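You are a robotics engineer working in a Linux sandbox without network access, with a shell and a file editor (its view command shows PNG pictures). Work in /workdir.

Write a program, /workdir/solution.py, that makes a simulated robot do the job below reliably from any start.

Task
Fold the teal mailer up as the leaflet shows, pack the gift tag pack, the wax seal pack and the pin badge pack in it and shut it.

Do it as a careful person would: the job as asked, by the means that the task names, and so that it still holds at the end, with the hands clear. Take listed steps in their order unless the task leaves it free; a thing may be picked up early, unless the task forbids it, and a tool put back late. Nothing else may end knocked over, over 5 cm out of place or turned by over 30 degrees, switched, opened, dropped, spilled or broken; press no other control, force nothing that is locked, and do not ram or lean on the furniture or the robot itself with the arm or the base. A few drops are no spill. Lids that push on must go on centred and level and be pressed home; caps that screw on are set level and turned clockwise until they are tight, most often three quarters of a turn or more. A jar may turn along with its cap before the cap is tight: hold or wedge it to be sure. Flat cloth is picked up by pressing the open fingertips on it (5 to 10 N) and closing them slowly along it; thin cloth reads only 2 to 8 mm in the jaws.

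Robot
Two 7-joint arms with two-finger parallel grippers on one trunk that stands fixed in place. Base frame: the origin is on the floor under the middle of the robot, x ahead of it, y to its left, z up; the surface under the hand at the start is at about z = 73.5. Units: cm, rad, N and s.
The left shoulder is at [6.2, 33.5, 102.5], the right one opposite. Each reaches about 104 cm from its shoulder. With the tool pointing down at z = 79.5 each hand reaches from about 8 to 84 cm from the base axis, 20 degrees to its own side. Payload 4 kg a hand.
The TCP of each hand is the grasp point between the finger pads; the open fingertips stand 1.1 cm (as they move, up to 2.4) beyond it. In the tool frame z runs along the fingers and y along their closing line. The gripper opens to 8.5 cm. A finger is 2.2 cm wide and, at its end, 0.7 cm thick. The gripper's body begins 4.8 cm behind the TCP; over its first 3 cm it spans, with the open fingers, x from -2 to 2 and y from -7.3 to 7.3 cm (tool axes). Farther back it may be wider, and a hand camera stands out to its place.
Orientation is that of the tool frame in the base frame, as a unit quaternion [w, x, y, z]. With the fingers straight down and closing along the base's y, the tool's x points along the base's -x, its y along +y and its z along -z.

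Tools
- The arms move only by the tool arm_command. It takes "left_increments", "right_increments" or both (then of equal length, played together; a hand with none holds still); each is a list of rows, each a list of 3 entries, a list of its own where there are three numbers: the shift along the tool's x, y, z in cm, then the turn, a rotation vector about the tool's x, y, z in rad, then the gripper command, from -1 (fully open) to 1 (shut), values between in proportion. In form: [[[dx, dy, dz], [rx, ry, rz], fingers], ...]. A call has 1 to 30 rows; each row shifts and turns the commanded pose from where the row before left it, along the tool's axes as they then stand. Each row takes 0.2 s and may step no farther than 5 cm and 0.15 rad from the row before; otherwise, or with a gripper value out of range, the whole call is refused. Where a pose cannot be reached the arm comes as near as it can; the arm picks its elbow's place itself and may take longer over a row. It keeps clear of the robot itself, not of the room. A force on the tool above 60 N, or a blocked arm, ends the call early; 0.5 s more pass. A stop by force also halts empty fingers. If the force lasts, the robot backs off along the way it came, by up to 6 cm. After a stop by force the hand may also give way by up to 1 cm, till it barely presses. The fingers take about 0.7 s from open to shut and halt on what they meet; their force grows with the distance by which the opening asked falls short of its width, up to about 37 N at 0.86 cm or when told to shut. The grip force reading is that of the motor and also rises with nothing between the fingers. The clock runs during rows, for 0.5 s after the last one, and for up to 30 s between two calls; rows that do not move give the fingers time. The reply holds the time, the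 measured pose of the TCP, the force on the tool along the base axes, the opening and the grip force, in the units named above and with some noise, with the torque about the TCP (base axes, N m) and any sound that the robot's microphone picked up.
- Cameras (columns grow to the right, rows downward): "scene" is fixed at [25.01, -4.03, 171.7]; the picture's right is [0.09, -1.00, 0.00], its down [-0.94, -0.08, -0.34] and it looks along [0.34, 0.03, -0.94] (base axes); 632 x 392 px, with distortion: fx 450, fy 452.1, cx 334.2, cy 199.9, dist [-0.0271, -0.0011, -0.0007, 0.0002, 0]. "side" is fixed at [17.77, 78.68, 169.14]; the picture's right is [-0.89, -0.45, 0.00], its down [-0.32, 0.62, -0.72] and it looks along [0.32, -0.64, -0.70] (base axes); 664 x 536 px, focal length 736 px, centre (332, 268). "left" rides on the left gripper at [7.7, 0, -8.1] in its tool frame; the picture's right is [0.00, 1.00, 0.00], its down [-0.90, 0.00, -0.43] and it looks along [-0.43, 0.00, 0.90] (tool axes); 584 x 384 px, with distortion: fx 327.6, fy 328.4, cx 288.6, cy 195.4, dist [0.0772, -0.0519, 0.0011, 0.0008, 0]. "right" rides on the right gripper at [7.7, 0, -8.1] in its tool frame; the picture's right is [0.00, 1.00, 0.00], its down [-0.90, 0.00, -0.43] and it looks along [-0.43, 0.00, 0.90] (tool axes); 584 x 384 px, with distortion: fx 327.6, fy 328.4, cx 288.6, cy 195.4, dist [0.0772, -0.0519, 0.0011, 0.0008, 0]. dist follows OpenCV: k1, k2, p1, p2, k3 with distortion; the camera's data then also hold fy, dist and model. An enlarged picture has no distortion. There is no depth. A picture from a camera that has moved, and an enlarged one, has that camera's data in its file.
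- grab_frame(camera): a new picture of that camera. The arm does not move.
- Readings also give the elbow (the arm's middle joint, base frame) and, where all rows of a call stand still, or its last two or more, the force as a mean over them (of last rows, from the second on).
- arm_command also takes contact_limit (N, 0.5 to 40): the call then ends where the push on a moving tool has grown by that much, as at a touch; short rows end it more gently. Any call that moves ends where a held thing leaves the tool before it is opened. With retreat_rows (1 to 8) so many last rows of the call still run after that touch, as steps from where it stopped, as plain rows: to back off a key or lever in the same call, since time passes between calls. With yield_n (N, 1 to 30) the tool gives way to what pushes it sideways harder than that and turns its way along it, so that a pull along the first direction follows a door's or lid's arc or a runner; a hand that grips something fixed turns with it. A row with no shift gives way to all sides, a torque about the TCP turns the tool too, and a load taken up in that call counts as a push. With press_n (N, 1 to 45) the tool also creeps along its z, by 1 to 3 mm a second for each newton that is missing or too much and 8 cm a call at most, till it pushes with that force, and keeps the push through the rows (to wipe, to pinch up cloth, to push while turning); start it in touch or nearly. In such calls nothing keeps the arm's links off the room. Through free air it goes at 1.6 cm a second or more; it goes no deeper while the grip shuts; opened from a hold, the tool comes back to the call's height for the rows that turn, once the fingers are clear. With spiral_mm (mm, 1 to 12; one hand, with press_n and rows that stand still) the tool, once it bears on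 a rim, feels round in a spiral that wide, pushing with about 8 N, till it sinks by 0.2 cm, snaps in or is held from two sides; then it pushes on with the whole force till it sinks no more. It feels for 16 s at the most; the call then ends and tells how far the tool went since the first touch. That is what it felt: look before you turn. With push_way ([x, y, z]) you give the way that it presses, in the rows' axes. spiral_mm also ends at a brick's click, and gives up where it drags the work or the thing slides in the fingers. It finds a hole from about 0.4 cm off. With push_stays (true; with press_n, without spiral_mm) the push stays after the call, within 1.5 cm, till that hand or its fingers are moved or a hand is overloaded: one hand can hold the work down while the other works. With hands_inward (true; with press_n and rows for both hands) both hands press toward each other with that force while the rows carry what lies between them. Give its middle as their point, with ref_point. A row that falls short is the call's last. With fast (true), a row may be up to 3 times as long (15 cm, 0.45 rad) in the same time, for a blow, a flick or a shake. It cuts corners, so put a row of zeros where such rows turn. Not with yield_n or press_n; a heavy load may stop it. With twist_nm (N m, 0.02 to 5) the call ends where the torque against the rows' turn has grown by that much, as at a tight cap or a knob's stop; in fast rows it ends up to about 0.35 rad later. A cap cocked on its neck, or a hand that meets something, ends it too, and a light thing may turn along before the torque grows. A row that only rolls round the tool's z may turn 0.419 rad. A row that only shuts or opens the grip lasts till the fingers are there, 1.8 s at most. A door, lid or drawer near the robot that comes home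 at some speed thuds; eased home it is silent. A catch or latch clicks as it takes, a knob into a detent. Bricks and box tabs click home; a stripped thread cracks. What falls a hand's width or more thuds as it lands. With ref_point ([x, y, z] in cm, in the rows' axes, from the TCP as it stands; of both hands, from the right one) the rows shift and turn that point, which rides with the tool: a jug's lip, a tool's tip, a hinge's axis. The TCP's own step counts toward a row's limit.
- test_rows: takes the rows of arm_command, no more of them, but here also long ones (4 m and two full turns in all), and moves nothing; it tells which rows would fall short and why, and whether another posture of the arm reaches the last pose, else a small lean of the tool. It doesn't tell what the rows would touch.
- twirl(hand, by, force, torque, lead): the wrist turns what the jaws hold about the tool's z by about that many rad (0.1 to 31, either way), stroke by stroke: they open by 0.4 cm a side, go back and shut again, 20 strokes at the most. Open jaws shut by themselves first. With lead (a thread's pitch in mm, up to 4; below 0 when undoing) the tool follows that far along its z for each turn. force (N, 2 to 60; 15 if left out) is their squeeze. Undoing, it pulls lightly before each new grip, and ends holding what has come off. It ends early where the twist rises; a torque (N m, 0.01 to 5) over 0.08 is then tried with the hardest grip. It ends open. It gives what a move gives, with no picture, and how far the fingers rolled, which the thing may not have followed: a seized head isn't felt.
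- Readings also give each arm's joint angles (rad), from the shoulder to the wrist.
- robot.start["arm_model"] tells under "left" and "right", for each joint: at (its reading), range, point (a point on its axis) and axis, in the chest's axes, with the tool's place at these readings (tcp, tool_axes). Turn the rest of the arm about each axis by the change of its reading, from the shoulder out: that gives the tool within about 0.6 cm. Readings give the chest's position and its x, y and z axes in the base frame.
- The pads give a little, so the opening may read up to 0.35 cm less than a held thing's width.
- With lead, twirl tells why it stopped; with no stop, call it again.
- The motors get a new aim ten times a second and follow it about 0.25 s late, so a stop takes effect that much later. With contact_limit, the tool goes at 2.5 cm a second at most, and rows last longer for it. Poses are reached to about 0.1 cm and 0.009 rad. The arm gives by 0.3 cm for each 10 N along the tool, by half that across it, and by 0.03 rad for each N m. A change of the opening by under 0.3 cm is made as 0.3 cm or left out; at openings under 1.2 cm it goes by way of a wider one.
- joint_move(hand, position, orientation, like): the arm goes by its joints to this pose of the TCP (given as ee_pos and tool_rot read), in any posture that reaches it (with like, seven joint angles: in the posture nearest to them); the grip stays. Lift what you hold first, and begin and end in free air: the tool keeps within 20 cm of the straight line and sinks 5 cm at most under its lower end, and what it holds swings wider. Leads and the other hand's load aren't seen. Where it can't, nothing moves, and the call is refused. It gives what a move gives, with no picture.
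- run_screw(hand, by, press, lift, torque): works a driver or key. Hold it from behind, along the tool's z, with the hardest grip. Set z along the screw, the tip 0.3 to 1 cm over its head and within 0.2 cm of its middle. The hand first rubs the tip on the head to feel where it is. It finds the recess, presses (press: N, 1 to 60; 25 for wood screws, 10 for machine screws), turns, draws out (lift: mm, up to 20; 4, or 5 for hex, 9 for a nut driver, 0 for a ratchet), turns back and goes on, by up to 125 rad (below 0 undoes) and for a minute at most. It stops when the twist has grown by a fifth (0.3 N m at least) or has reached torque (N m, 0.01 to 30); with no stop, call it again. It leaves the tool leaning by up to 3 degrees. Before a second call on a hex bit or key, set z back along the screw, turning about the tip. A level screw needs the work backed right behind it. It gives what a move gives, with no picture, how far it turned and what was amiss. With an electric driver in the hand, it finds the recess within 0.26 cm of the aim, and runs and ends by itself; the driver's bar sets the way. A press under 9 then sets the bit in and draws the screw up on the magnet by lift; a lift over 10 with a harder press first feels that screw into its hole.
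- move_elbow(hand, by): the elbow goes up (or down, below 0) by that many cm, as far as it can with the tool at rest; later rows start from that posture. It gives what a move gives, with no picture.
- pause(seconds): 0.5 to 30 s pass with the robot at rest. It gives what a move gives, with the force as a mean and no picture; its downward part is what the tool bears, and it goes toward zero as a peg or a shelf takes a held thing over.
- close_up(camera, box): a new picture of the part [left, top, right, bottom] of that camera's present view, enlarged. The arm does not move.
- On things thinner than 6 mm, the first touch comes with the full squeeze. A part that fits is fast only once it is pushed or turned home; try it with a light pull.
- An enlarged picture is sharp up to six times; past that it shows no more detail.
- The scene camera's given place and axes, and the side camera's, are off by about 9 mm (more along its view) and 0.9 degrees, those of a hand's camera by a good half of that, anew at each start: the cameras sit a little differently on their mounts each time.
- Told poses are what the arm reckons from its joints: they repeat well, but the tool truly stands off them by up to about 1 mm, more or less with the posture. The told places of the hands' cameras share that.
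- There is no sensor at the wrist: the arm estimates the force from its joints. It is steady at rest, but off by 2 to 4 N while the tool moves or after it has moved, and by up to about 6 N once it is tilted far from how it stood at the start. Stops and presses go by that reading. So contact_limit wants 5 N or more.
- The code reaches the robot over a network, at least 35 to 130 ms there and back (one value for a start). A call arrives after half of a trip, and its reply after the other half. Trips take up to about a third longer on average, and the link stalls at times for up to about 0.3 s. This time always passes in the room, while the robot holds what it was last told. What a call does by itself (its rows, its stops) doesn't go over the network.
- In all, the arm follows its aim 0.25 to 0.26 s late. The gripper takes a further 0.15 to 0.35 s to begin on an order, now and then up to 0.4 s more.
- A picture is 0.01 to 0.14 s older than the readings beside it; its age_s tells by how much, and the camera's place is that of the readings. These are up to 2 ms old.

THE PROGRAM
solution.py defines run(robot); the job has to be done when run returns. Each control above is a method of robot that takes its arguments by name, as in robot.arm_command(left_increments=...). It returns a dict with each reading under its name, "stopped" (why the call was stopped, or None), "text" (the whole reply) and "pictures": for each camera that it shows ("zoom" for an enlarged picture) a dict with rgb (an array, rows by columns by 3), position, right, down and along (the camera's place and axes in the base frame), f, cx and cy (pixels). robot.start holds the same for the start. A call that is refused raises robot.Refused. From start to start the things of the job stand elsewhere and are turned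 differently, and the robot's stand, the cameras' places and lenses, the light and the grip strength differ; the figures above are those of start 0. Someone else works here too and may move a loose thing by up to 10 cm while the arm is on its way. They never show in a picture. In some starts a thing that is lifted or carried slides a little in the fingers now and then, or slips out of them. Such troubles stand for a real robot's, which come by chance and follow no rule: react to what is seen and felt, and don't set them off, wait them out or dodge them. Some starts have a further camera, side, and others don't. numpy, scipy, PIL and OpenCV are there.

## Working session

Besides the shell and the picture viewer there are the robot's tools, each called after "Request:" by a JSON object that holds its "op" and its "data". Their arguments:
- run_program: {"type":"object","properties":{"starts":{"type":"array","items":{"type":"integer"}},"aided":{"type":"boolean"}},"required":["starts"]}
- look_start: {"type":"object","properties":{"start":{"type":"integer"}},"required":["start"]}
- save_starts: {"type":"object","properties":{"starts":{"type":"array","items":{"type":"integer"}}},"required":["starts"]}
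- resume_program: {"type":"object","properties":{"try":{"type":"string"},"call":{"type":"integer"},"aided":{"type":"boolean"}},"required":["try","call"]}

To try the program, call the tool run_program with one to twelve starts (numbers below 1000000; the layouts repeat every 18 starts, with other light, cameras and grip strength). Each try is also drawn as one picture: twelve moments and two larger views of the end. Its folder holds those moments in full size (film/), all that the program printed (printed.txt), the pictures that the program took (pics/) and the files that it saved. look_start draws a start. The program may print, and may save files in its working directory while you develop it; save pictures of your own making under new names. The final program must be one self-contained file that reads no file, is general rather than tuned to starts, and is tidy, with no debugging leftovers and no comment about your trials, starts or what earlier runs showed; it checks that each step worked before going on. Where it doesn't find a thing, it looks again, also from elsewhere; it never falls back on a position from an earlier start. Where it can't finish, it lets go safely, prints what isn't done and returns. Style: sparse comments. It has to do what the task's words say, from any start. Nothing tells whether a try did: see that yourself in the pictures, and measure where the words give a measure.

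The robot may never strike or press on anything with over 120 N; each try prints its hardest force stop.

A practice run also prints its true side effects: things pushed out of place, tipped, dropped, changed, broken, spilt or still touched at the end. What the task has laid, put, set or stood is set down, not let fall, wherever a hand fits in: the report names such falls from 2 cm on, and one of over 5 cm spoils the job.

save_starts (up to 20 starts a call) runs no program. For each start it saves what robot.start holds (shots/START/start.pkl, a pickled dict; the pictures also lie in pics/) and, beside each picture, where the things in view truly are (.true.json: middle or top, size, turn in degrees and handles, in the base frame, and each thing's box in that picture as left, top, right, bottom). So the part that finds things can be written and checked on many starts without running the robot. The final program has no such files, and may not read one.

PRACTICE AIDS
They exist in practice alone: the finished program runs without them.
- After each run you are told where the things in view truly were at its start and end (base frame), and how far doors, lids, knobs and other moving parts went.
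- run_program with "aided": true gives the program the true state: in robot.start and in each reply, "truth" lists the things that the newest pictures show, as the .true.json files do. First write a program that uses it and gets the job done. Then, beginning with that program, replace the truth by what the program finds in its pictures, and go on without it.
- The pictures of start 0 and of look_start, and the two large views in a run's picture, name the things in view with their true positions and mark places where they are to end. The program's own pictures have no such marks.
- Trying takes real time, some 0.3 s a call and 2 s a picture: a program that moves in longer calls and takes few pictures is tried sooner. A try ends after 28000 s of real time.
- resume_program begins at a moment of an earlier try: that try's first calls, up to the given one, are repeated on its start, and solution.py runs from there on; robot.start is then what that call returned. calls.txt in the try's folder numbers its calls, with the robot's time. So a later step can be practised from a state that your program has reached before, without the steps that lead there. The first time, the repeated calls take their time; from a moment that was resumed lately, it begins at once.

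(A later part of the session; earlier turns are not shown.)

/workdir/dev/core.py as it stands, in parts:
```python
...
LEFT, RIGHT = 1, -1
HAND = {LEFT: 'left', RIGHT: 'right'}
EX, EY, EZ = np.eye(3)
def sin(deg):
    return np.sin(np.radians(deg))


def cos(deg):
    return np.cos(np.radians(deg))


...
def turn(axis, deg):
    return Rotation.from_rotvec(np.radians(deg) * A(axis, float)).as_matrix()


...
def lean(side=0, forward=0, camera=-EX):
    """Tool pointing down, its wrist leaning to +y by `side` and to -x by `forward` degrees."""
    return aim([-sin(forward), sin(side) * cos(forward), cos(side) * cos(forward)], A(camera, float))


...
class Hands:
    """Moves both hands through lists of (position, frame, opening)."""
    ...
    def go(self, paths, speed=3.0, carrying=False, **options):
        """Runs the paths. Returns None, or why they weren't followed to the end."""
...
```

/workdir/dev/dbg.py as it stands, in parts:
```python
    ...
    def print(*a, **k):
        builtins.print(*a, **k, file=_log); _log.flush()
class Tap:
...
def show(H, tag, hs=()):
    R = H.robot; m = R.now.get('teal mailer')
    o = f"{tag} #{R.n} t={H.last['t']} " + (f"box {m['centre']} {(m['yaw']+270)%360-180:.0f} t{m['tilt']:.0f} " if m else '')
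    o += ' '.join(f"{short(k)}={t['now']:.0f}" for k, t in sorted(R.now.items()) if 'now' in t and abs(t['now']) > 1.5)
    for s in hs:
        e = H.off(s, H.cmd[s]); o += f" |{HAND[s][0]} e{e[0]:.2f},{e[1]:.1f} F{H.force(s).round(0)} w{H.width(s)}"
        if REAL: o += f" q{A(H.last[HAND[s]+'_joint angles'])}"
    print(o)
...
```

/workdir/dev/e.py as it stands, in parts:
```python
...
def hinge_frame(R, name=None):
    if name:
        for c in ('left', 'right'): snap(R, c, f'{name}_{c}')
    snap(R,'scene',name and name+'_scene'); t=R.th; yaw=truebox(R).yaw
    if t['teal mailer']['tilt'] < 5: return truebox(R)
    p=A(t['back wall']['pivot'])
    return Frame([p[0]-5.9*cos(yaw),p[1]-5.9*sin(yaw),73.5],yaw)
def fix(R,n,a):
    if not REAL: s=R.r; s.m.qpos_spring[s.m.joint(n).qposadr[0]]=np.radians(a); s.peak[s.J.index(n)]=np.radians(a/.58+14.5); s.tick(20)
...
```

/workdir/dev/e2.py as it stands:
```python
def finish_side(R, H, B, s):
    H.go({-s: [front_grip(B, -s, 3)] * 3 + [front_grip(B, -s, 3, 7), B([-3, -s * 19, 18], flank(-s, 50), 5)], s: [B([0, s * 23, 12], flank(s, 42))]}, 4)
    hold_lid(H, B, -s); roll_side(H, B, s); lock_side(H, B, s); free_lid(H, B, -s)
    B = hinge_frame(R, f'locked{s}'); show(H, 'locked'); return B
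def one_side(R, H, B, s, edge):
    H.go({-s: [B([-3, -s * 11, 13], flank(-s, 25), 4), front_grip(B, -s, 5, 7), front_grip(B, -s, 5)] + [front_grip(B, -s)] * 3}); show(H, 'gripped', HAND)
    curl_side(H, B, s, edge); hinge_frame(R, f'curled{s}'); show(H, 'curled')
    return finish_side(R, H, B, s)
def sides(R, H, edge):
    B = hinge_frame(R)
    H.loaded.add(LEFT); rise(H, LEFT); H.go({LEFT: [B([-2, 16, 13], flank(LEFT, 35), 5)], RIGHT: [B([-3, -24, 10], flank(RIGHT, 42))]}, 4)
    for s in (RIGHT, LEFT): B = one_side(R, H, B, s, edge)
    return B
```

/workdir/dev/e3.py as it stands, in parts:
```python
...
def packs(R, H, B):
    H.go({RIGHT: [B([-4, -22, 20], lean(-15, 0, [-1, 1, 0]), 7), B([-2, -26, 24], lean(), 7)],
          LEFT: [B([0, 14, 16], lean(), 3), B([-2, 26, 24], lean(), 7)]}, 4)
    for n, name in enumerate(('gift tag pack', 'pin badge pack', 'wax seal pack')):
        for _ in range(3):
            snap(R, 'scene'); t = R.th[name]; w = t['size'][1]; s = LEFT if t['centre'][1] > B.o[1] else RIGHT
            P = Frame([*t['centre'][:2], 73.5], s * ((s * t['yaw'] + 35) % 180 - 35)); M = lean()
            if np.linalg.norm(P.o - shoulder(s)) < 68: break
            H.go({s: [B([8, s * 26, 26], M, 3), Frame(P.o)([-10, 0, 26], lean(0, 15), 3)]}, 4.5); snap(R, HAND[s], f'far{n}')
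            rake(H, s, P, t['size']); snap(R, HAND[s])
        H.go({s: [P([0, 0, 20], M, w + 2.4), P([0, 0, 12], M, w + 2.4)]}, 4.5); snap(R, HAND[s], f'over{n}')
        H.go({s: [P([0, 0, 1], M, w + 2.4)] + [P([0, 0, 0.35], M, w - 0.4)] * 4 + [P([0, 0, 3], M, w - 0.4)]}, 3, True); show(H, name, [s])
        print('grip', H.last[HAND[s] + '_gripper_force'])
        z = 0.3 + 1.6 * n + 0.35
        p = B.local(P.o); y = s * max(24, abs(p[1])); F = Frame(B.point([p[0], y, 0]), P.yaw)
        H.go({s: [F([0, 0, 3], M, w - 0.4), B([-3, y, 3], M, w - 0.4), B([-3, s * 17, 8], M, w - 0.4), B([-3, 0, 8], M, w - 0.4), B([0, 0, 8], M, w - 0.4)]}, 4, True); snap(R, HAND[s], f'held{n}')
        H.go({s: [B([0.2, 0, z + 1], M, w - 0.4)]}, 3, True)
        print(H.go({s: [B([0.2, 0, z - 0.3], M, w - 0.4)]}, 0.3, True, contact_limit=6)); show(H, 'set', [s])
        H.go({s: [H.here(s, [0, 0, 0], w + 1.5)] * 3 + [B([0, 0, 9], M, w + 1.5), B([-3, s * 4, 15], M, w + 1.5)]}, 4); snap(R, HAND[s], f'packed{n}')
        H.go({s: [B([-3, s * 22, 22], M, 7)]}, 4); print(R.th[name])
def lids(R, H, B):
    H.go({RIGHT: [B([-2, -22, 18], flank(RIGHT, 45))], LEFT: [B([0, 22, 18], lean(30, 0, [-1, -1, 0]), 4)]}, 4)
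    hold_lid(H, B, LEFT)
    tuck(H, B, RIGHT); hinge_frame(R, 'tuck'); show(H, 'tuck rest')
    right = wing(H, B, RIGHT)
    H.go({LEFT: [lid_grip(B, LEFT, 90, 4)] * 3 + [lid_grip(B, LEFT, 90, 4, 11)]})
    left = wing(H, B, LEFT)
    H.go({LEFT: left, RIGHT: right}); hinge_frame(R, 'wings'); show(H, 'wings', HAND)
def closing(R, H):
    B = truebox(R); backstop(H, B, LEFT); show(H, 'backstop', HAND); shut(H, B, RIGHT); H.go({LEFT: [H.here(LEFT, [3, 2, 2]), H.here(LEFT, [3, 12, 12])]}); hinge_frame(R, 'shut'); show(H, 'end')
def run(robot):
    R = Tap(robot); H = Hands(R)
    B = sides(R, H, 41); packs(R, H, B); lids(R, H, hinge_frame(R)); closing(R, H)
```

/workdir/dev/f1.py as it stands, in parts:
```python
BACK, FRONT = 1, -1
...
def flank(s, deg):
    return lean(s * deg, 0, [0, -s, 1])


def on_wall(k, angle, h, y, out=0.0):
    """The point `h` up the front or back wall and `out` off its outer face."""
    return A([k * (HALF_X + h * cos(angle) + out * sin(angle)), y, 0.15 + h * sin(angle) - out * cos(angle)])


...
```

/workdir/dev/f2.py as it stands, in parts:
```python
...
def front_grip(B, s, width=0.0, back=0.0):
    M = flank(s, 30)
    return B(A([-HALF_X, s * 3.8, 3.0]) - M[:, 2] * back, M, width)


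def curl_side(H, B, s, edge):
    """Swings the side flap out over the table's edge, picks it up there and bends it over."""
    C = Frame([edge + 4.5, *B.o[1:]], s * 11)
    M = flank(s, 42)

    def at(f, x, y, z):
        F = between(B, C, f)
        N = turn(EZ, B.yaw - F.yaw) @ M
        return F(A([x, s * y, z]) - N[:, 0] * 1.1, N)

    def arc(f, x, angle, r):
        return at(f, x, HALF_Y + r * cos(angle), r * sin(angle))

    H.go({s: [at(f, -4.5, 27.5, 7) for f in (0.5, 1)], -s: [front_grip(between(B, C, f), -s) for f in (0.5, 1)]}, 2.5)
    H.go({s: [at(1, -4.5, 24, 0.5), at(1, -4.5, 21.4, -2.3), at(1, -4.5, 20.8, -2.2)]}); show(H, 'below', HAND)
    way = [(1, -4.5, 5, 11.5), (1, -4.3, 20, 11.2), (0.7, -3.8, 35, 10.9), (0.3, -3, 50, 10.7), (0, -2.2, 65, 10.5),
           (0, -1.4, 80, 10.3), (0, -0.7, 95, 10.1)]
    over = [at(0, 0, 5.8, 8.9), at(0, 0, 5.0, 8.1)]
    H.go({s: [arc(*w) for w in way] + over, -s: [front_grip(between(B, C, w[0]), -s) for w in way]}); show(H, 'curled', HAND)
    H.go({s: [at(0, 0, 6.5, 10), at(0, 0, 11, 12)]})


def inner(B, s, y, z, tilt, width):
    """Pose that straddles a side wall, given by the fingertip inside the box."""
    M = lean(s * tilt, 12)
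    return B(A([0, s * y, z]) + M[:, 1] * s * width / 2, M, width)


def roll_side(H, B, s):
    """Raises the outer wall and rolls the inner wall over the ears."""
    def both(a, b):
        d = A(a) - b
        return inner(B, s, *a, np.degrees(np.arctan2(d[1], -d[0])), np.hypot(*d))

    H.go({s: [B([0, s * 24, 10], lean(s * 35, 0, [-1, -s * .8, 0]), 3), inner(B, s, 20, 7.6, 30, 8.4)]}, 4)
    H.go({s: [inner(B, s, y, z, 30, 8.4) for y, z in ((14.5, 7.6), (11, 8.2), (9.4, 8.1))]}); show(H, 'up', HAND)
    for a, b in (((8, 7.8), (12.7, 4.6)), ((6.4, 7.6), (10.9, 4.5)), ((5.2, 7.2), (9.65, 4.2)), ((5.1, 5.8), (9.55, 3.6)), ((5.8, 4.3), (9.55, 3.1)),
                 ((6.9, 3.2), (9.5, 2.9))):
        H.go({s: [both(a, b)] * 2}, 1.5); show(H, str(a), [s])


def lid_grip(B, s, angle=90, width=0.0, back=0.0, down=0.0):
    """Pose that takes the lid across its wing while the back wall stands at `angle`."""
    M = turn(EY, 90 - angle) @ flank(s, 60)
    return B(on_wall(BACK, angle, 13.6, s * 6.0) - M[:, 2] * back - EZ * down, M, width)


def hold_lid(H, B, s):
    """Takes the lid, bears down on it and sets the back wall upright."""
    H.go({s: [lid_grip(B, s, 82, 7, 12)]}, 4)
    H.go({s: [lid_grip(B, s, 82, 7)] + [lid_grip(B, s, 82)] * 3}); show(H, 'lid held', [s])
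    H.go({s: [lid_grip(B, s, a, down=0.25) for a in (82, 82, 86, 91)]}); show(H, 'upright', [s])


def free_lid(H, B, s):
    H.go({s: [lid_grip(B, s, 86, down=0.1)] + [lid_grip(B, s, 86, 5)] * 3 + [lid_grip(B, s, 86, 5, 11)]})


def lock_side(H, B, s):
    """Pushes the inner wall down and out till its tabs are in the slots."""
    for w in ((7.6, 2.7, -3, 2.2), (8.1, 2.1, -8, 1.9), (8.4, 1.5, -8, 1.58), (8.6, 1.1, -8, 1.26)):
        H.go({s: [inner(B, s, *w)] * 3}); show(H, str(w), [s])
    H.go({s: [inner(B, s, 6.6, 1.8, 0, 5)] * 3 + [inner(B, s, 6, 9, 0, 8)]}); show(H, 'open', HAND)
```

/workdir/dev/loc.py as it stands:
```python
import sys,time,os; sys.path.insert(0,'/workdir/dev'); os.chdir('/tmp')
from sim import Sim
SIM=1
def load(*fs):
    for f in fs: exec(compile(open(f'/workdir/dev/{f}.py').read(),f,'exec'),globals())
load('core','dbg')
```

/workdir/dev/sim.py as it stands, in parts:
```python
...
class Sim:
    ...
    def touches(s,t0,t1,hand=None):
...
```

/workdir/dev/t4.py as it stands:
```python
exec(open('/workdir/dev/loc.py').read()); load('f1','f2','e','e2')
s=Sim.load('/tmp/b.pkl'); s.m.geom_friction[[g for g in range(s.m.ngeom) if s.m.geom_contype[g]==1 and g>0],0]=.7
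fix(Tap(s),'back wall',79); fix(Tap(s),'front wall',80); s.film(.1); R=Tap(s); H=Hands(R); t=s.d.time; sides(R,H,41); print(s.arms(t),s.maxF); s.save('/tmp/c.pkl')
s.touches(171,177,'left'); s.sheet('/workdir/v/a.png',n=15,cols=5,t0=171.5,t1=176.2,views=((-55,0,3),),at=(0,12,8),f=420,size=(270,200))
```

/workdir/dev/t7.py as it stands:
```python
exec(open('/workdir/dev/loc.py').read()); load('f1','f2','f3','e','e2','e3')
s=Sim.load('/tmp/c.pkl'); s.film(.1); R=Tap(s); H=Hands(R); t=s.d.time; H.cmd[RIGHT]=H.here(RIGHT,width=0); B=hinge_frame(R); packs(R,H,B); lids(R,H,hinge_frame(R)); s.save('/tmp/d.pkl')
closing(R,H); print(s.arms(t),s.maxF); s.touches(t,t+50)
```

View /workdir/v/a.png

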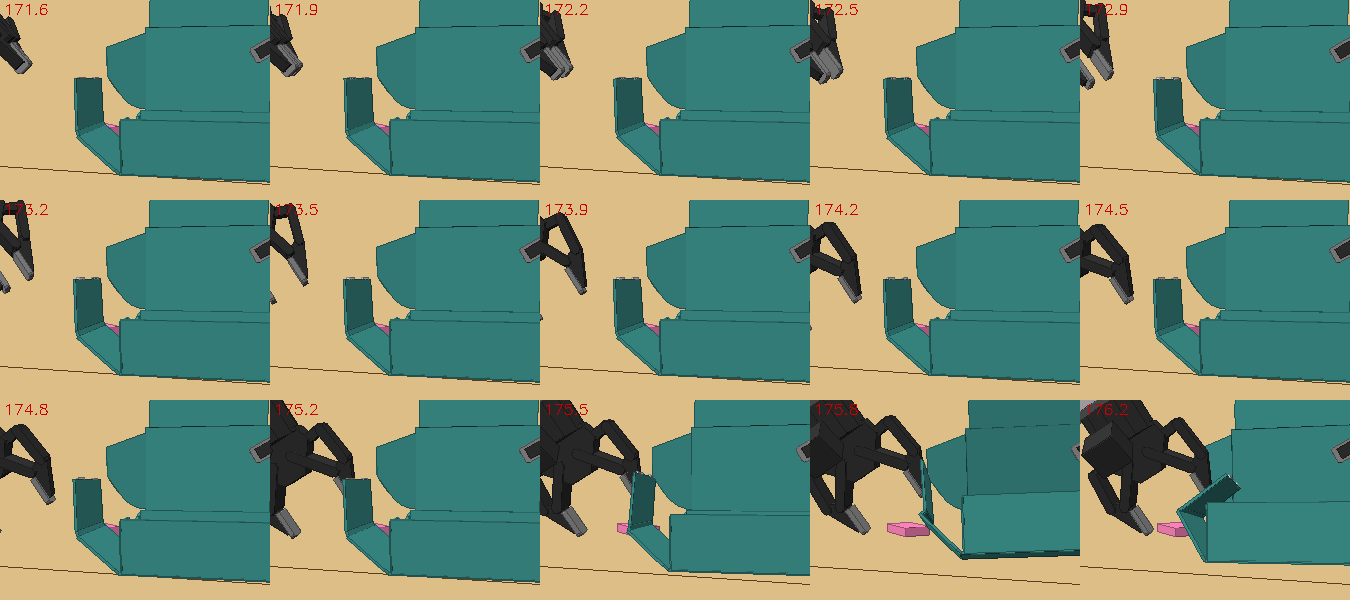

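```bash
cd /workdir; python3 - <<'E'
s=open('dev/f2.py').read()
s=s.replace("over = [at(0, 0, 5.8, 8.9), at(0, 0, 5.0, 8.1)]","over = [at(0, 0, 5.8, 8.8), at(0, 0, 4.9, 7.8)]")
s=s.replace("inner(B, s, 20, 7.6, 30, 8.4)]}, 4)","inner(B, s, 19, 8.2, 44, 8.4)]}, 4)")
s=s.replace("[inner(B, s, y, z, 30, 8.4) for y, z in ((14.5, 7.6), (11, 8.2), (9.4, 8.1))]","[inner(B, s, *w, 8.4) for w in ((14.5, 8.2, 44), (11.5, 8.6, 38), (9.4, 8.2, 30))]")
open('dev/f2.py','w').write(s)
E
timeout 280 python3 -u dev/t4.py 2>&1 | ./C 'lfe|rfe|lbe|rbe' 160 | grep -v -E '^\((8,|6.4|5.2|5.1|5.8)|^(gripped|below)'
```

```text
curled #7 t=119.2 box [47.1, -4.6] 4 t1 bw=79 fw=89 llw=26 riw=43 row=84 rwt=61 |l e0.06,0.3 F[ 0 1 -0] w0.28 |r e0.12,0.1 F[-1 -1 2] w0
curled #11 t=120.4 box [47.1, -4.6] 4 t1 bw=79 fw=90 llw=26 riw=24 row=49 rwt=35
lid held #14 t=127.1 box [46.9, -4.5] 4 bw=80 fw=83 riw=20 row=41 rwt=30 |l e0.05,0.0 F[ 0 0 -0] w0.29
upright #15 t=128.5 box [46.9, -4.5] 4 bw=89 fw=83 lid=2 riw=20 row=41 rwt=30 |l e0.27,0.1 F[ 1 -0 9] w0.29
up #17 t=133.0 box [46.9, -4.5] 4 bw=89 fw=83 lid=2 riw=36 row=61 rwt=50 |l e0.27,0.2 F[ 1 -0 9] w0.29 |r e0.09,0.2 F[ 0 -0 1] w8.4
(6.9, 3.2) #23 t=139.7 box [46.9, -4.5] 4 bw=89 fw=84 lid=2 riw=83 row=88 rwt=74 |r e0.10,0.1 F[0 1 2] w2.62
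(7.6, 2.7, -3, 2.2) #24 t=141.1 box [46.9, -4.5] 4 bw=89 fw=84 lid=2 riw=86 row=89 rwt=83 |r e0.09,0.1 F[0 2 2] w2.21
(8.1, 2.1, -8, 1.9) #25 t=142.3 box [46.9, -4.5] 4 bw=89 fw=84 lid=2 riw=87 row=89 rwt=90 |r e0.08,0.1 F[0 2 2] w1.91
 click
(8.4, 1.5, -8, 1.58) #26 t=143.5 box [46.9, -4.5] 4 bw=89 fw=84 lid=2 riw=88 row=89 rwt=92 |r e0.12,0.2 F[-0 4 1] w1.59
(8.6, 1.1, -8, 1.26) #27 t=144.6 box [46.9, -4.5] 4 bw=89 fw=83 lid=2 riw=90 row=90 rwt=91 |r e0.36,1.0 F[ 2 7 11] w1.35
open #28 t=146.6 box [46.9, -4.5] 4 bw=89 fw=83 lid=2 riw=88 row=89 rwt=91 |l e0.28,0.1 F[0 2 9] w0.29 |r e0.03,0.0 F[0 0 0] w8.0
locked #32 t=149.2 box [46.9, -4.5] 4 bw=89 fw=83 llw=15 lid=-2 riw=88 row=89 rwt=91
curled #36 t=162.3 box [46.9, -4.6] 4 bw=83 fw=90 liw=44 llw=16 low=81 lwt=60 riw=88 row=89 rwt=91 |l e0.15,0.1 F[-1 1 2] w0 |r e0.03,0.2 F[ 0 -2 -1] w0.28
curled #40 t=163.5 box [46.9, -4.6] 4 bw=83 fw=90 liw=26 llw=16 low=46 lwt=35 riw=88 row=89 rwt=91
lid held #43 t=170.2 box [47.0, -4.6] 4 bw=83 fw=90 liw=21 llw=16 low=40 lwt=30 riw=88 row=89 rwt=91 |r e0.03,0.0 F[ 0 -0 -0] w0.29
upright #44 t=171.6 box [47.0, -4.7] 4 bw=92 fw=84 liw=21 llw=16 low=40 lwt=30 riw=88 row=89 rwt=91 |r e0.23,0.1 F[ 1 -0 9] w0.29
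up #46 t=176.2 box [47.9, -7.9, 75.1] 14 t10 bw=92 fw=83 liw=-40 llw=-7 low=40 lwt=93 lid=26 riw=88 rlw=2 row=89 rwt=91 |l e1.79,3.1 F[-23 71 5] w8.36 |r e1.84,
(6.9, 3.2) #52 t=182.1 box [46.2, -6.3, 73.9] 5 t1 bw=83 fw=85 liw=30 llw=33 low=46 lwt=91 lid=8 riw=91 row=89 rwt=88 |l e0.00,0.0 F[-0 6 8] w2.61
(7.6, 2.7, -3, 2.2) #53 t=183.1 box [46.1, -6.2, 73.9] 5 t1 bw=83 fw=84 liw=31 llw=33 low=46 lwt=90 lid=8 riw=91 row=89 rwt=88 |l e0.00,0.0 F[2 5 8] w2.19
(8.1, 2.1, -8, 1.9) #54 t=184.0 box [46.1, -6.2, 73.9] 4 t1 bw=82 fw=84 liw=32 llw=33 low=45 lwt=90 lid=9 riw=91 row=89 rwt=88 |l e0.00,0.0 F[1 5 8] w1.89
(8.4, 1.5, -8, 1.58) #55 t=184.9 box [46.1, -6.1, 73.9] 4 t1 bw=82 fw=84 liw=32 llw=33 low=44 lwt=90 lid=9 riw=91 row=89 rwt=88 |l e0.00,0.0 F[1 4 8] w1.57
(8.6, 1.1, -8, 1.26) #56 t=185.8 box [46.1, -6.1, 73.9] 4 t1 bw=82 fw=83 liw=32 llw=33 low=42 lwt=90 lid=10 riw=91 row=89 rwt=88 |l e0.00,0.0 F[-0 4 8] w1.25
open #57 t=186.6 box [46.1, -6.1] 5 t1 bw=83 fw=84 liw=32 llw=33 low=59 lwt=84 lid=8 riw=90 row=89 rwt=89 |l e0.00,0.0 F[4 5 6] w4.99 |r e0.47,0.7 F[ 3 -12 9] w
locked #61 t=189.2 box [46.2, -6.1] 6 bw=82 fw=84 liw=34 llw=33 low=58 lwt=82 lid=6 riw=90 row=89 rwt=89
l: short 0.0@112.4 q6min -0.21 q7max 2.65 q4max 2.32; r: short 0.0@132.6 q6min 0.14 q7max 2.72 q4max 2.14; arm gap 22.7@162.4 74.77688981313202
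171.1 | 175.5 l:pad1-liw | 176.0 l:foll1-liw l:pad1-liw | 176.6 l:pad1-liw | 
```

```bash
cd /workdir; python3 - <<'E'
s=open('dev/f2.py').read()
a=s.index("def lid_grip"); b=s.index("def hold_lid")
s=s[:a]+'''def lid_grip(B, s, angle=90, width=0.0, back=0.0, down=0.0, lid=82):
    """Pose that takes the lid across its wing while the back wall stands at `angle`."""
    M = turn(EY, 90 - lid) @ flank(s, 60)
    return B(on_wall(BACK, angle, 6.3, s * 6.0) + [7.3 * cos(lid), 0, 7.3 * sin(lid) - down] - M[:, 2] * back, M, width)


'''+s[b:]
s=s.replace("for a in (82, 82, 86, 91)]","for a in (82, 82, 86, 91)]")
open('dev/f2.py','w').write(s)
s=open('dev/t4.py').read()
s=s.replace("fix(Tap(s),'back wall',79);","fix(Tap(s),'left lid wing',0); fix(Tap(s),'back wall',79);").replace("s.touches(171","#s.touches(171")
open('dev/t4.py','w').write(s)
E
timeout 280 python3 -u dev/t4.py 2>&1 | ./C 'lfe|rfe|lbe|rbe' 160 | grep -v -E '^\((8,|6.4|5.2|5.1|5.8)|^(gripped|below)' | tail -12
```

```text
lid held #43 t=170.6 box [47.2, -4.6] 4 bw=83 fw=90 liw=22 low=38 lwt=30 riw=88 row=89 rwt=91 |r e0.03,0.0 F[ 0 -0 -0] w0.29
upright #44 t=172.0 box [47.2, -4.7] 4 bw=91 fw=84 liw=22 low=38 lwt=30 lid=-9 riw=88 row=89 rwt=91 |r e0.23,0.1 F[2 1 8] w0.29
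up #46 t=176.6 box [47.2, -4.7] 4 bw=92 fw=84 liw=38 low=60 lwt=50 lid=-9 riw=88 row=89 rwt=91 |l e0.11,0.2 F[-0 0 1] w8.4 |r e0.21,0.1 F[ 1 -0 9] w0.29
(6.9, 3.2) #52 t=183.3 box [47.1, -4.7] 4 bw=92 fw=84 liw=78 low=88 lwt=77 lid=-9 riw=88 row=89 rwt=91 |l e0.13,0.1 F[1 0 3] w2.63
(7.6, 2.7, -3, 2.2) #53 t=184.6 box [47.2, -4.7] 4 bw=92 fw=84 liw=83 low=89 lwt=83 lid=-9 riw=88 row=89 rwt=91 |l e0.11,0.1 F[ 0 -2 2] w2.21
(8.1, 2.1, -8, 1.9) #54 t=185.8 box [47.2, -4.7] 4 bw=91 fw=83 liw=89 low=90 lwt=86 lid=-9 riw=88 row=89 rwt=91 |l e0.12,0.1 F[-1 -0 2] w1.91
 click
(8.4, 1.5, -8, 1.58) #55 t=187.0 box [47.2, -4.7] 4 bw=91 fw=83 liw=90 low=90 lwt=90 lid=-9 riw=88 row=89 rwt=91 |l e0.11,0.1 F[0 0 2] w1.59
(8.6, 1.1, -8, 1.26) #56 t=188.2 box [47.2, -4.7] 4 bw=91 fw=83 liw=91 low=90 lwt=90 lid=-9 riw=88 row=89 rwt=91 |l e0.31,1.0 F[ 0 -0 8] w1.35
open #57 t=190.2 box [47.2, -4.7] 4 bw=91 fw=83 liw=89 low=89 lwt=90 lid=-9 riw=88 row=89 rwt=91 |l e0.02,0.0 F[-0 -0 0] w8.0 |r e0.21,0.1 F[1 0 8] w0.29
locked #61 t=192.7 box [47.2, -4.7] 4 bw=91 fw=83 liw=89 low=89 lwt=90 riw=88 row=89 rwt=91
l: short 0.0@112.8 q6min -0.21 q7max 2.71 q4max 2.32; r: short 0.0@133.0 q6min 0.15 q7max 2.72 q4max 2.14; arm gap 22.7@162.8 35.01556444232542
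```

```bash
cd /workdir; python3 - <<'E'
s=open('dev/f2.py').read()
s=s.replace("def hold_lid(H, B, s):","def hold_lid(H, B, s, wall=91, lid=82):").replace("[lid_grip(B, s, a, down=0.25) for a in (82, 82, 86, 91)]","[lid_grip(B, s, 82, down=0.25)] * 2 + [lid_grip(B, s, wall, down=0.25, lid=lid)] * 2")
open('dev/f2.py','w').write(s)
s=open('dev/e3.py').read()
s=s.replace("hold_lid(H, B, LEFT)","hold_lid(H, B, LEFT, 87, 90)").replace("[lid_grip(B, LEFT, 90, 4)] * 3 + [lid_grip(B, LEFT, 90, 4, 11)]","[lid_grip(B, LEFT, 87, 4, lid=90)] * 3 + [lid_grip(B, LEFT, 87, 4, 11, lid=90)]")
s=s.replace("H.go({RIGHT: [B([-4, -22, 20], lean(-15, 0, [-1, 1, 0]), 7), B([-2, -26, 24], lean(), 7)],","H.go({RIGHT: [B([0, -24, 22], lean(-25, 0, [-1, 1, 0]), 7), B([-2, -26, 24], lean(), 7)],").replace("LEFT: [B([0, 14, 16], lean(), 3), B([-2, 26, 24], lean(), 7)]","LEFT: [B([-3, 14, 16], lean(0, 10), 7), B([-2, 26, 24], lean(), 7)]")
a=s.index("def run(robot)")
s=s[:a]+'''def run(robot):
    R = Tap(robot); H = Hands(R); B = hinge_frame(R)
    B = finish_side(R, H, B, RIGHT)
    if R.th['right outer wall']['now'] < 80: return
    B = one_side(R, H, B, LEFT, 41)
    if R.th['left outer wall']['now'] < 80: return
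    packs(R, H, B); lids(R, H, hinge_frame(R)); closing(R, H)
'''
open('dev/e3.py','w').write(s)
E
timeout 280 python3 -u dev/t7.py 2>&1 | ./C 'lbe|lfe|rbe|rfe|liw|riw|low|row|lwt|rwt' 150 | tail -22 | grep -v '^('; cat dev/core.py dev/dbg.py dev/f1.py dev/f2.py dev/f3.py dev/e.py dev/e2.py dev/e3.py > solution.py; sed -n '81,85p' runs/019_start9/calls.txt
```

```text
{'name': 'wax seal pack', 'centre': [47.5, -4.6, 77.8], 'yaw': np.float64(-176.0), 'tilt': 0, 'size': (7, 4.8)}
lid held #53 t=268.5 box [48.3, -3.0] 11 bw=84 fw=83 lid=-2 |l e0.01,0.0 F[0 0 0] w0.29
upright #54 t=269.9 box [48.3, -3.0] 11 bw=89 fw=83 |l e0.23,0.1 F[ 1 -2 11] w0.29
tuck #56 t=273.8 box [48.1, -2.9] 10 bw=88 fw=83 lid=3 tf=98 |l e0.22,0.8 F[-2 -1 11] w0.28 |r e0.13,0.2 F[ 3 -0 4] w0
tuck rest #60 t=275.4 box [48.2, -2.9] 11 bw=88 fw=83 lid=2 tf=52
wing #62 t=280.4 box [48.2, -2.9] 11 bw=88 fw=83 lid=2 rlw=168 tf=52 |l e0.23,0.2 F[ 1 0 11] w0.29 |r e0.11,0.1 F[ 0 -3 1] w0.93
wing #65 t=287.3 box [48.1, -3.0] 11 bw=87 fw=83 llw=170 lid=3 rlw=168 tf=52 |l e0.11,0.1 F[-1 3 1] w0.92 |r e0.12,0.1 F[ 1 -3 1] w0.93
wings #69 t=289.3 box [48.0, -2.9] 10 bw=88 fw=83 llw=94 rlw=94 tf=50 |l e0.06,0.0 F[-0 0 0] w6.35 |r e0.04,0.0 F[ 0 -0 0] w6.35
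backstop #70 t=293.1 box [48.1, -2.7] 10 bw=88 fw=83 llw=94 rlw=94 tf=50 |l e0.05,0.0 F[-0 0 0] w0 |r e0.03,0.0 F[ 0 -0 0] w6.35
down #79 t=304.9 box [48.6, -2.5] 11 bw=90 fw=82 llw=94 lid=86 rlw=94 tf=89 |r e0.10,0.2 F[0 0 2] w4.6
pressed #80 t=306.7 box [48.6, -2.5] 11 bw=90 fw=82 llw=94 lid=93 rlw=94 tf=84 |r e0.00,0.0 F[-1 2 10] w4.6
free #81 t=308.6 box [48.6, -2.5] 11 bw=90 fw=82 llw=94 lid=93 rlw=94 tf=84 |r e0.00,0.0 F[-0 0 0] w4.6
end #85 t=310.6 box [48.6, -2.5] 11 bw=90 fw=82 llw=94 lid=93 rlw=94 tf=84
l: short 0.0@289.8 q6min 0.56 q7max 2.82 q4max 2.04; r: short 0.0@195.8 q6min 0.29 q7max 2.81 q4max 1.98; arm gap 15.4@305.8 14.068500222013478
192.8 | 208.8 l:pad0-gtp l:pad1-gtp | 217.5 | 226.7 r:pad1-pbp | 226.8 | 227.0 r:pad1-pbp | 227.1 | 227.2 r:pad1-pbp | 227.3 | 227.4 r:pad1-pbp | 227.
81 141.1 s arm_command
82 144.6 s arm_command
83 146.1 s arm_command
84 146.2 s grab_frame
85 146.3 s grab_frame
```

Request:
{"op": "resume_program", "data": {"try": "019_start9", "call": 83, "aided": true}}

```text
start 9: the program ran to its end; ended at 227 s after 51 calls; force stops 0; side effects: none; picture: runs/020_start9/film.png
truly, at the start (base frame, cm): teal mailer middle [49.4, -8.1, 73.6], turned -95.0 degrees; gift tag pack middle [73.8, 13.2, 74.3], turned 45.0 degrees; teal mailer inside top [49.8, -8.1, 73.8], turned -95.0 degrees; wax seal pack middle [62.0, -32.3, 74.3], turned 172.0 degrees; pin badge pack middle [77.8, -27.4, 74.3], turned 72.0 degrees; folded white t-shirt middle [57.1, -50.9, 78.7], turned -90.0 degrees; teal mailer right inner wall middle [47.6, -27.4, 73.6], turned to 0.0 degrees (shut 90.0, open 0.0); teal mailer right wall top middle [47.9, -24.0, 73.6], turned to 0.0 degrees (shut 90.0, open 0.0); folded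 white t-shirt middle [57.7, -51.5, 76.6], turned -89.0 degrees; folded white t-shirt middle [58.0, -51.1, 74.5], turned -91.0 degrees; teal mailer right outer wall middle [48.2, -20.5, 73.6], turned to -0.0 degrees (shut 90.0, open 0.0); teal mailer right back ear middle [57.2, -20.5, 73.6], turned to 0.0 degrees (shut 90.0, open 0.0); teal mailer left wall top middle [50.9, 7.8, 73.6], turned to 0.0 degrees (shut 90.0, open 0.0); teal mailer left front ear middle [41.6, 4.3, 73.6], turned to -0.0 degrees (shut 90.0, open 0.0); teal mailer left inner wall middle [51.2, 11.2, 73.6], turned to 0.0 degrees (shut 90.0, open 0.0); teal mailer left outer wall middle [50.5, 4.4, 73.6], turned to -0.0 degrees (shut 90.0, open 0.0)
truly, at the end (base frame, cm): teal mailer middle [50.9, -5.7, 73.6], turned -90.0 degrees; gift tag pack middle [73.8, 13.2, 74.3], turned 45.0 degrees; teal mailer inside top [51.3, -5.7, 73.8], turned -90.0 degrees; wax seal pack middle [62.0, -32.3, 74.3], turned 172.0 degrees; pin badge pack middle [77.8, -27.4, 74.3], turned 72.0 degrees; teal mailer left inner wall middle [50.9, 4.8, 80.9], turned to 39.5 degrees (shut 90.0, open 0.0); teal mailer left wall top middle [50.9, 7.5, 78.9], turned to 55.6 degrees (shut 90.0, open 0.0); teal mailer left lid wing middle [57.3, 4.9, 85.7], turned to -0.4 degrees (shut 90.0, open 0.0); teal mailer left outer wall middle [50.9, 5.6, 76.1], turned to 51.1 degrees (shut 90.0, open 0.0); teal mailer left back ear middle [54.2, 3.4, 76.8], turned to 89.2 degrees (shut 90.0, open 0.0); teal mailer left front ear middle [47.6, 3.3, 76.7], turned to 89.0 degrees (shut 90.0, open 0.0); teal mailer right lid wing middle [57.4, -16.2, 85.7], turned to -0.4 degrees (shut 90.0, open 0.0); teal mailer lid middle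 [57.3, -5.7, 85.7], turned to -1.2 degrees (shut 90.0, open 0.0); teal mailer back wall middle [56.9, -5.7, 76.8], turned to 87.9 degrees (shut 90.0, open 0.0); teal mailer front wall middle [45.0, -5.7, 76.8], turned to 90.0 degrees (shut 90.0, open 0.0); teal mailer tuck flap middle [57.8, -5.7, 94.2], turned to -0.0 degrees (shut 90.0, open 0.0)
truly, parts that move: teal mailer right inner wall turns from 90 (shut) to 0 (open) degrees: 0 at the start, 0 to 100.6 on the way, 99.6 at the end; teal mailer right wall top turns from 90 (shut) to 0 (open) degrees: 0 at the start, -0.4 to 89.8 on the way, 79.6 at the end; teal mailer right outer wall turns from 90 (shut) to 0 (open) degrees: -0 at the start, -0 to 91.2 on the way, 89.6 at the end; teal mailer right back ear turns from 90 (shut) to 0 (open) degrees: 0 at the start, 0 to 101.9 on the way, 89.5 at the end; teal mailer left wall top turns from 90 (shut) to 0 (open) degrees: 0 at the start, -0.4 to 98.3 on the way, 55.6 at the end; teal mailer left front ear turns from 90 (shut) to 0 (open) degrees: -0 at the start, -0 to 91.8 on the way, 89 at the end; teal mailer left inner wall turns from 90 (shut) to 0 (open) degrees: 0 at the start, 0 to 75 on the way, 39.5 at the end; teal mailer left outer wall turns from 90 (shut) to 0 (open) degrees: -0 at the start, -0 to 90.4 on the way, 51.1 at the end
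```

```bash
cd /workdir; ./S 020 9 400 | ./C 'lfe|rfe|lbe|rbe' 170
```

```text
lid held #4 t=154.0 box [51.3, -5.3] -1 bw=81 riw=8 row=44 rwt=36 |l e0.11,0.3 F[-3 -2 -0] w0.29
upright #5 t=155.4 box [50.7, -5.3] -1 bw=84 lid=-2 riw=8 row=44 rwt=36 |l e0.22,0.3 F[1 0 3] w0.32
up #7 t=160.1 box [50.6, -5.2] -1 bw=84 riw=11 row=74 rwt=50 |l e0.21,0.2 F[-0 -1 3] w0.29 |r e0.15,0.2 F[ 0 -0 0] w8.44
(8, 7.8) #8 t=161.2 box [50.6, -5.2] -1 bw=84 riw=14 row=76 rwt=64 |r e0.23,0.3 F[-0 -0 0] w5.76
(6.4, 7.6) #9 t=162.4 box [50.6, -5.2] -1 bw=84 riw=14 row=88 rwt=61 |r e0.14,0.3 F[ 0 -0 1] w5.53
(5.2, 7.2) #10 t=163.4 box [50.6, -5.2] -1 bw=84 fw=83 riw=15 row=90 rwt=67 |r e0.17,0.3 F[-0 1 1] w5.47
(5.1, 5.8) #11 t=164.8 box [50.6, -5.3] -1 bw=84 fw=84 lid=-2 riw=21 row=90 rwt=82 |r e0.14,0.3 F[-0 -0 2] w5.04
(5.8, 4.3) #12 t=166.0 box [50.6, -5.3] -1 bw=84 fw=84 lid=-2 riw=43 row=90 rwt=88 |r e0.10,0.3 F[0 2 1] w3.96
(6.9, 3.2) #13 t=167.2 box [50.6, -5.4] -1 bw=84 fw=84 lid=-2 riw=67 row=90 rwt=89 |r e0.12,0.2 F[0 2 1] w2.68
(7.6, 2.7, -3, 2.2) #14 t=168.6 box [50.6, -5.5] -1 bw=84 fw=84 lid=-2 riw=74 row=89 rwt=90 |r e0.24,0.2 F[1 3 2] w2.29
(8.1, 2.1, -8, 1.9) #15 t=169.8 box [50.7, -5.5] -1 bw=84 fw=84 lid=-2 riw=83 row=90 rwt=82 |r e0.79,1.1 F[-2 5 9] w2.32
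(8.4, 1.5, -8, 1.58) #16 t=171.0 box [50.7, -5.5] -1 bw=84 fw=84 lid=-2 riw=89 row=91 rwt=78 |r e1.35,1.7 F[-5 3 20] w2.2
(8.6, 1.1, -8, 1.26) #17 t=172.8 box [50.7, -5.4] -1 bw=84 fw=84 lid=-2 riw=101 row=90 rwt=80 |r e0.60,0.7 F[0 3 9] w1.44
open #18 t=174.9 box [50.6, -5.4, 73.9] -1 t3 fw=88 lid=-2 riw=100 row=90 rwt=80 |l e0.19,0.3 F[-2 -2 3] w0.29 |r e0.18,0.2 F[ 0 0 -0] w7.99
locked #22 t=178.2 box [50.9, -5.2] -2 bw=87 fw=88 riw=100 row=90 rwt=80
gripped #23 t=183.8 box [50.9, -5.2] -2 bw=88 fw=90 riw=100 row=90 rwt=80 |l e0.08,0.1 F[-1 -1 1] w5.0 |r e0.13,0.4 F[-0 1 -0] w0.29
below #25 t=189.0 box [45.5, -5.3] 11 bw=88 fw=90 riw=100 row=90 rwt=80 |l e0.44,0.6 F[-5 6 12] w0.0 |r e0.14,0.3 F[ 0 1 -1] w0.29
curled #26 t=192.4 box [51.1, -5.4] -3 fw=90 liw=8 low=90 lwt=88 riw=100 row=90 rwt=80 |l e0.12,0.3 F[-1 3 3] w0.0 |r e0.21,0.5 F[-0 -1 -0] w0.32
curled #30 t=193.5 box [50.9, -5.3] -2 fw=90 liw=2 low=55 lwt=48 riw=100 row=90 rwt=80
lid held #33 t=202.8 box [51.0, -5.5, 74.3] -2 t6 bw=88 lwt=42 riw=100 row=90 rwt=80 |r e0.07,0.4 F[ 1 2 -1] w0.29
upright #34 t=204.1 box [50.6, -5.5] -2 t1 bw=88 lwt=42 lid=-5 riw=100 row=90 rwt=80 |r e0.09,0.2 F[0 1 0] w0.32
up #36 t=208.8 box [50.5, -5.5] -2 liw=4 low=73 lwt=60 lid=-6 rwt=80 |l e0.12,0.5 F[ 1 -1 1] w8.48 |r e0.10,0.2 F[0 2 1] w0.29
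(8, 7.8) #37 t=209.9 box [50.5, -5.5] -2 liw=5 low=81 lwt=64 lid=-6 rwt=80 |l e0.12,0.2 F[-2 2 -0] w5.69
(6.4, 7.6) #38 t=211.6 box [50.5, -5.5] -2 liw=5 low=90 lwt=68 lid=-6 rwt=80 |l e0.05,0.3 F[0 1 0] w5.36
(5.2, 7.2) #39 t=212.6 box [50.5, -5.5] -2 bw=88 liw=7 low=90 lwt=76 lid=-6 rwt=80 |l e0.08,0.6 F[-1 2 1] w5.36
(5.1, 5.8) #40 t=214.1 box [50.5, -5.5] -2 bw=88 fw=90 liw=9 low=89 lwt=94 lid=-6 |l e0.12,0.5 F[-0 -2 2] w5.0
(5.8, 4.3) #41 t=215.2 box [50.5, -5.4] -2 bw=88 fw=90 liw=30 low=89 lwt=98 lid=-6 |l e0.16,0.3 F[-0 -1 3] w3.96
(6.9, 3.2) #42 t=216.4 box [50.5, -5.3] -2 bw=88 fw=90 liw=56 low=89 lwt=98 lid=-6 |l e0.13,0.1 F[-0 -2 3] w2.68
(7.6, 2.7, -3, 2.2) #43 t=217.8 box [50.5, -5.3] -2 bw=88 fw=90 liw=63 low=89 lwt=98 lid=-6 |l e0.41,0.4 F[-0 -3 4] w2.32
(8.1, 2.1, -8, 1.9) #44 t=218.9 box [50.5, -5.2] -2 bw=88 fw=90 liw=70 low=90 lwt=92 lid=-6 |l e0.97,1.6 F[-2 -4 10] w2.48
(8.4, 1.5, -8, 1.58) #45 t=220.1 box [50.5, -5.2] -2 bw=88 fw=90 liw=74 low=90 lwt=88 lid=-6 |l e1.57,2.5 F[-4 -1 20] w2.39
(8.6, 1.1, -8, 1.26) #46 t=221.3 box [50.5, -5.2] -2 bw=88 fw=90 liw=75 low=90 lwt=88 lid=-6 |l e1.96,2.6 F[-7 -1 27] w2.39
open #47 t=223.4 box [50.3, -5.4] -2 t2 liw=40 low=51 lwt=56 lid=-4 rwt=80 |l e0.11,0.2 F[0 1 0] w8.05 |r e0.11,0.3 F[1 2 1] w0.29
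locked #51 t=226.8 box [50.9, -5.7] 0 bw=88 fw=90 liw=40 low=51 lwt=56
```

```bash
cd /workdir; grep '  #' runs/020_start9/log.txt | cut -c1-220 | head -20; awk '/^#17 /,/^#18 /' runs/020_start9/calls_full.txt | cut -c1-200 | grep -v -E 'joint|elbow|truth|chest|left_' | head -30; grep -i -c -E 'sound|click' runs/020_start9/calls_full.txt; grep -E '^#|right_ee_pos|right_force|right_width' runs/020_start9/calls_full.txt | awk '/^#31 /,/^#35 /' | tr '\n' ' '; ls runs/020_start9 runs/020_start9/film
```

```text
#17 arm_command t: 172.8
right_ee_pos: [50.79, -14.35, 77.63]
right_tool_rot: [0.106, 0.003, 0.992, -0.065]
right_force: [0.3, 3.0, 9.2]
right_mean force: [-2.86, 2.34, 18.37]
right_torque: [0.31, 0.1, -0.1]
right_width: 1.44
right_gripper_force: 8.2
heard: click, click
#18 arm_command t: 174.9
1
#31 arm_command t: 197.3 right_ee_pos: [47.2, -25.66, 92.93] right_force: [-1.2, 0.5, -1.2] right_width: 5.04 #32 arm_command t: 199.4 right_ee_pos: [58.99, -23.37, 93.96] right_force: [-0.2, 0.7, -1.4] right_width: 7.0 #33 arm_command t: 202.8 right_ee_pos: [58.57, -13.57, 88.25] right_force: [0.7, 2.0, -1.3] right_width: 0.29 #34 arm_command t: 204.1 right_ee_pos: [57.58, -13.58, 88.21] right_force: [0.4, 1.3, 0.4] right_width: 0.32 #35 arm_command t: 207.3 runs/020_start9:
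calls.txt
calls_full.txt
curled1_left.pkl
curled1_left.png
curled1_right.pkl
curled1_right.png
curled1_scene.pkl
curled1_scene.png
film
film.png
locked-1_left.pkl
locked-1_left.png
locked-1_right.pkl
locked-1_right.png
locked-1_scene.pkl
locked-1_scene.png
locked1_left.pkl
locked1_left.png
locked1_right.pkl
locked1_right.png
locked1_scene.pkl
locked1_scene.png
log.txt
pics
printed.txt
solution.py

runs/020_start9/film:
00_129s.png
01_137s.png
02_146s.png
03_154s.png
04_162s.png
05_171s.png
06_189s.png
07_194s.png
08_204s.png
09_215s.png
10_227s.png
11_227s.png
```

```bash
cd /workdir; python3 - <<'E'
s=open('dev/f2.py').read()
s=s.replace(""", ((5.8, 4.3), (9.55, 3.1)),
                 ((6.9, 3.2), (9.5, 2.9))):""","):")
s=s.replace("down=0.25","down=0.7").replace("[lid_grip(B, s, 86, down=0.1)] +","[lid_grip(B, s, 88, down=0.2)] +").replace("lid_grip(B, s, 86, 5","lid_grip(B, s, 88, 5")
a=s.index("def lock_side")
s=s[:a]+'''def lock_side(H, B, s):
    """Pushes the inner wall down and out till its tabs are in the slots."""
    for w in ((5.5, 4.0, 8, 4.1), (6.1, 2.3, -3, 3.7), (7.0, 2.25, -8, 3.05), (7.8, 2.35, -8, 2.25), (8.3, 2.45, -8, 1.7), (8.6, 2.35, -8, 1.26), (8.6, 2.0, -8, 1.26)):
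        H.go({s: [inner(B, s, *w)] * 2}); show(H, str(w), [s])
        if H.last.get('heard'): print(H.last['heard'])
    H.go({s: [inner(B, s, 6.6, 2.3, 0, 5)] * 3 + [inner(B, s, 6, 9, 0, 8)]}); show(H, 'open', HAND)
'''
open('dev/f2.py','w').write(s)
s=open('dev/e2.py').read()
a=s.index("def one_side")
s='''def finish_side(R, H, B, s):
    leave = [front_grip(B, -s, 3)] * 3 + [front_grip(B, -s, 3, 7), B([-3, -s * 19, 18], flank(-s, 50), 5)]
    if s == RIGHT:
        H.go({-s: leave, s: [B([0, s * 23, 12], flank(s, 42))]}, 4); hold_lid(H, B, -s)
    else: H.go({s: [B([0, s * 23, 12], flank(s, 42))]}, 4)
    roll_side(H, B, s); lock_side(H, B, s)
    if s == RIGHT: free_lid(H, B, -s)
    else: H.go({-s: leave}, 4)
    B = hinge_frame(R, f'locked{s}'); show(H, 'locked'); return B
'''+s[a:]
open('dev/e2.py','w').write(s)
s=open('dev/dbg.py').read()
open('dev/dbg.py','w').write(s)
E
timeout 280 python3 -u dev/t4.py 2>&1 | ./C 'lfe|rfe|lbe|rbe' 160 | grep -v -E '^\((8,|6.4|5.2|5.1|5.8)|^(gripped|below|curled)'
```

```text
lid held #14 t=127.5 box [47.1, -4.6] 4 bw=81 fw=83 riw=21 row=39 rwt=31 |l e0.05,0.0 F[ 0 0 -0] w0.29
upright #15 t=128.9 box [47.1, -4.6] 4 bw=90 fw=83 lid=-9 riw=21 row=38 rwt=30 |l e0.65,0.5 F[ 1 -3 28] w0.29
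up #17 t=133.4 box [47.1, -4.6] 4 bw=90 fw=83 lid=-9 riw=38 row=60 rwt=50 |l e0.53,0.4 F[ 1 -2 22] w0.29 |r e0.09,0.2 F[-0 -1 1] w8.4
(5.5, 4.0, 8, 4.1) #22 t=139.1 box [47.1, -4.6] 4 bw=90 fw=83 lid=-8 riw=64 row=86 rwt=71 |r e0.11,0.0 F[-0 -1 2] w4.11
(6.1, 2.3, -3, 3.7) #23 t=140.3 box [47.2, -4.6] 4 bw=90 fw=83 lid=-8 riw=74 row=88 rwt=78 |r e0.07,0.1 F[-0 2 0] w3.7
(7.0, 2.25, -8, 3.05) #24 t=141.3 box [47.1, -4.6] 4 t1 bw=90 fw=83 lid=-8 riw=85 row=88 rwt=78 |r e0.01,0.2 F[-0 1 -1] w3.06
(7.8, 2.35, -8, 2.25) #25 t=142.3 box [47.1, -4.6] 4 t1 bw=90 fw=83 lid=-8 riw=94 row=89 rwt=78 |r e0.03,0.1 F[ 0 3 -1] w2.26
(8.3, 2.45, -8, 1.7) #26 t=143.3 box [47.1, -4.6] 4 t1 bw=90 fw=83 lid=-8 riw=100 row=89 rwt=78 |r e0.03,0.1 F[ 0 2 -2] w1.71
(8.6, 2.35, -8, 1.26) #27 t=144.2 box [47.2, -4.6] 5 t1 bw=90 fw=83 lid=-8 riw=103 row=90 rwt=78 |r e0.09,0.8 F[ 1 5 -1] w1.33
(8.6, 2.0, -8, 1.26) #28 t=145.2 box [47.2, -4.6] 5 bw=90 fw=83 lid=-8 riw=103 row=90 rwt=78 |r e0.20,0.9 F[3 3 7] w1.35
open #29 t=147.0 box [47.1, -4.6] 4 t1 bw=90 fw=83 lid=-8 riw=55 row=45 rwt=41 |l e0.42,0.2 F[ 1 -1 16] w0.29 |r e0.03,0.0 F[ 0 -0 0] w8.0
locked #33 t=149.6 box [46.9, -4.7] 4 bw=81 fw=83 lid=-2 riw=55 row=44 rwt=41
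up #44 t=169.6 box [46.9, -4.9] 4 bw=84 fw=90 liw=41 low=56 lwt=51 lid=-2 riw=72 row=58 rwt=48 |l e0.10,0.2 F[0 1 1] w8.4 |r e0.89,0.5 F[-3 -0 28] w0.28
(5.5, 4.0, 8, 4.1) #49 t=175.3 box [46.9, -4.9] 4 bw=85 fw=90 liw=59 low=85 lwt=75 riw=73 row=58 rwt=47 |l e0.13,0.1 F[1 0 2] w4.1
(6.1, 2.3, -3, 3.7) #50 t=176.5 box [46.9, -4.9] 4 bw=85 fw=90 liw=74 low=88 lwt=80 riw=73 row=58 rwt=47 |l e0.12,0.1 F[-0 -1 2] w3.7
(7.0, 2.25, -8, 3.05) #51 t=177.5 box [46.9, -4.9] 4 bw=85 fw=90 liw=85 low=88 lwt=77 riw=74 row=58 rwt=46 |l e0.10,0.1 F[ 0 -2 1] w3.06
(7.8, 2.35, -8, 2.25) #52 t=178.5 box [46.9, -4.9] 4 bw=85 fw=90 liw=92 low=89 lwt=80 riw=74 row=58 rwt=46 |l e0.09,0.1 F[ 0 -2 1] w2.26
 click
(8.3, 2.45, -8, 1.7) #53 t=179.4 box [46.9, -4.9] 4 bw=85 fw=90 liw=95 low=89 lwt=85 riw=74 row=58 rwt=46 |l e0.07,0.0 F[ 0 -1 -0] w1.7
(8.6, 2.35, -8, 1.26) #54 t=180.4 box [46.9, -4.8] 4 bw=85 fw=90 liw=96 low=90 lwt=85 riw=74 row=58 rwt=46 |l e0.16,1.1 F[ 0 -5 0] w1.36
(8.6, 2.0, -8, 1.26) #55 t=181.4 box [46.9, -4.9] 4 bw=85 fw=90 liw=95 low=90 lwt=85 riw=74 row=58 rwt=46 |l e0.45,1.1 F[-1 -6 13] w1.36
open #56 t=183.2 box [46.9, -4.9] 4 bw=85 fw=90 liw=91 low=89 lwt=89 riw=74 row=58 rwt=46 |l e0.01,0.0 F[-0 -0 0] w8.0 |r e0.87,0.6 F[ 0 1 30] w0.28
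locked #60 t=185.8 box [47.5, -4.9] 5 bw=85 fw=90 liw=91 low=89 lwt=89 riw=55 row=46 rwt=42
l: short 0.0@112.8 q6min -0.22 q7max 2.71 q4max 2.33; r: short 0.0@133.0 q6min 0.15 q7max 2.72 q4max 2.14; arm gap 16.3@177.6 46.245250696788084
```

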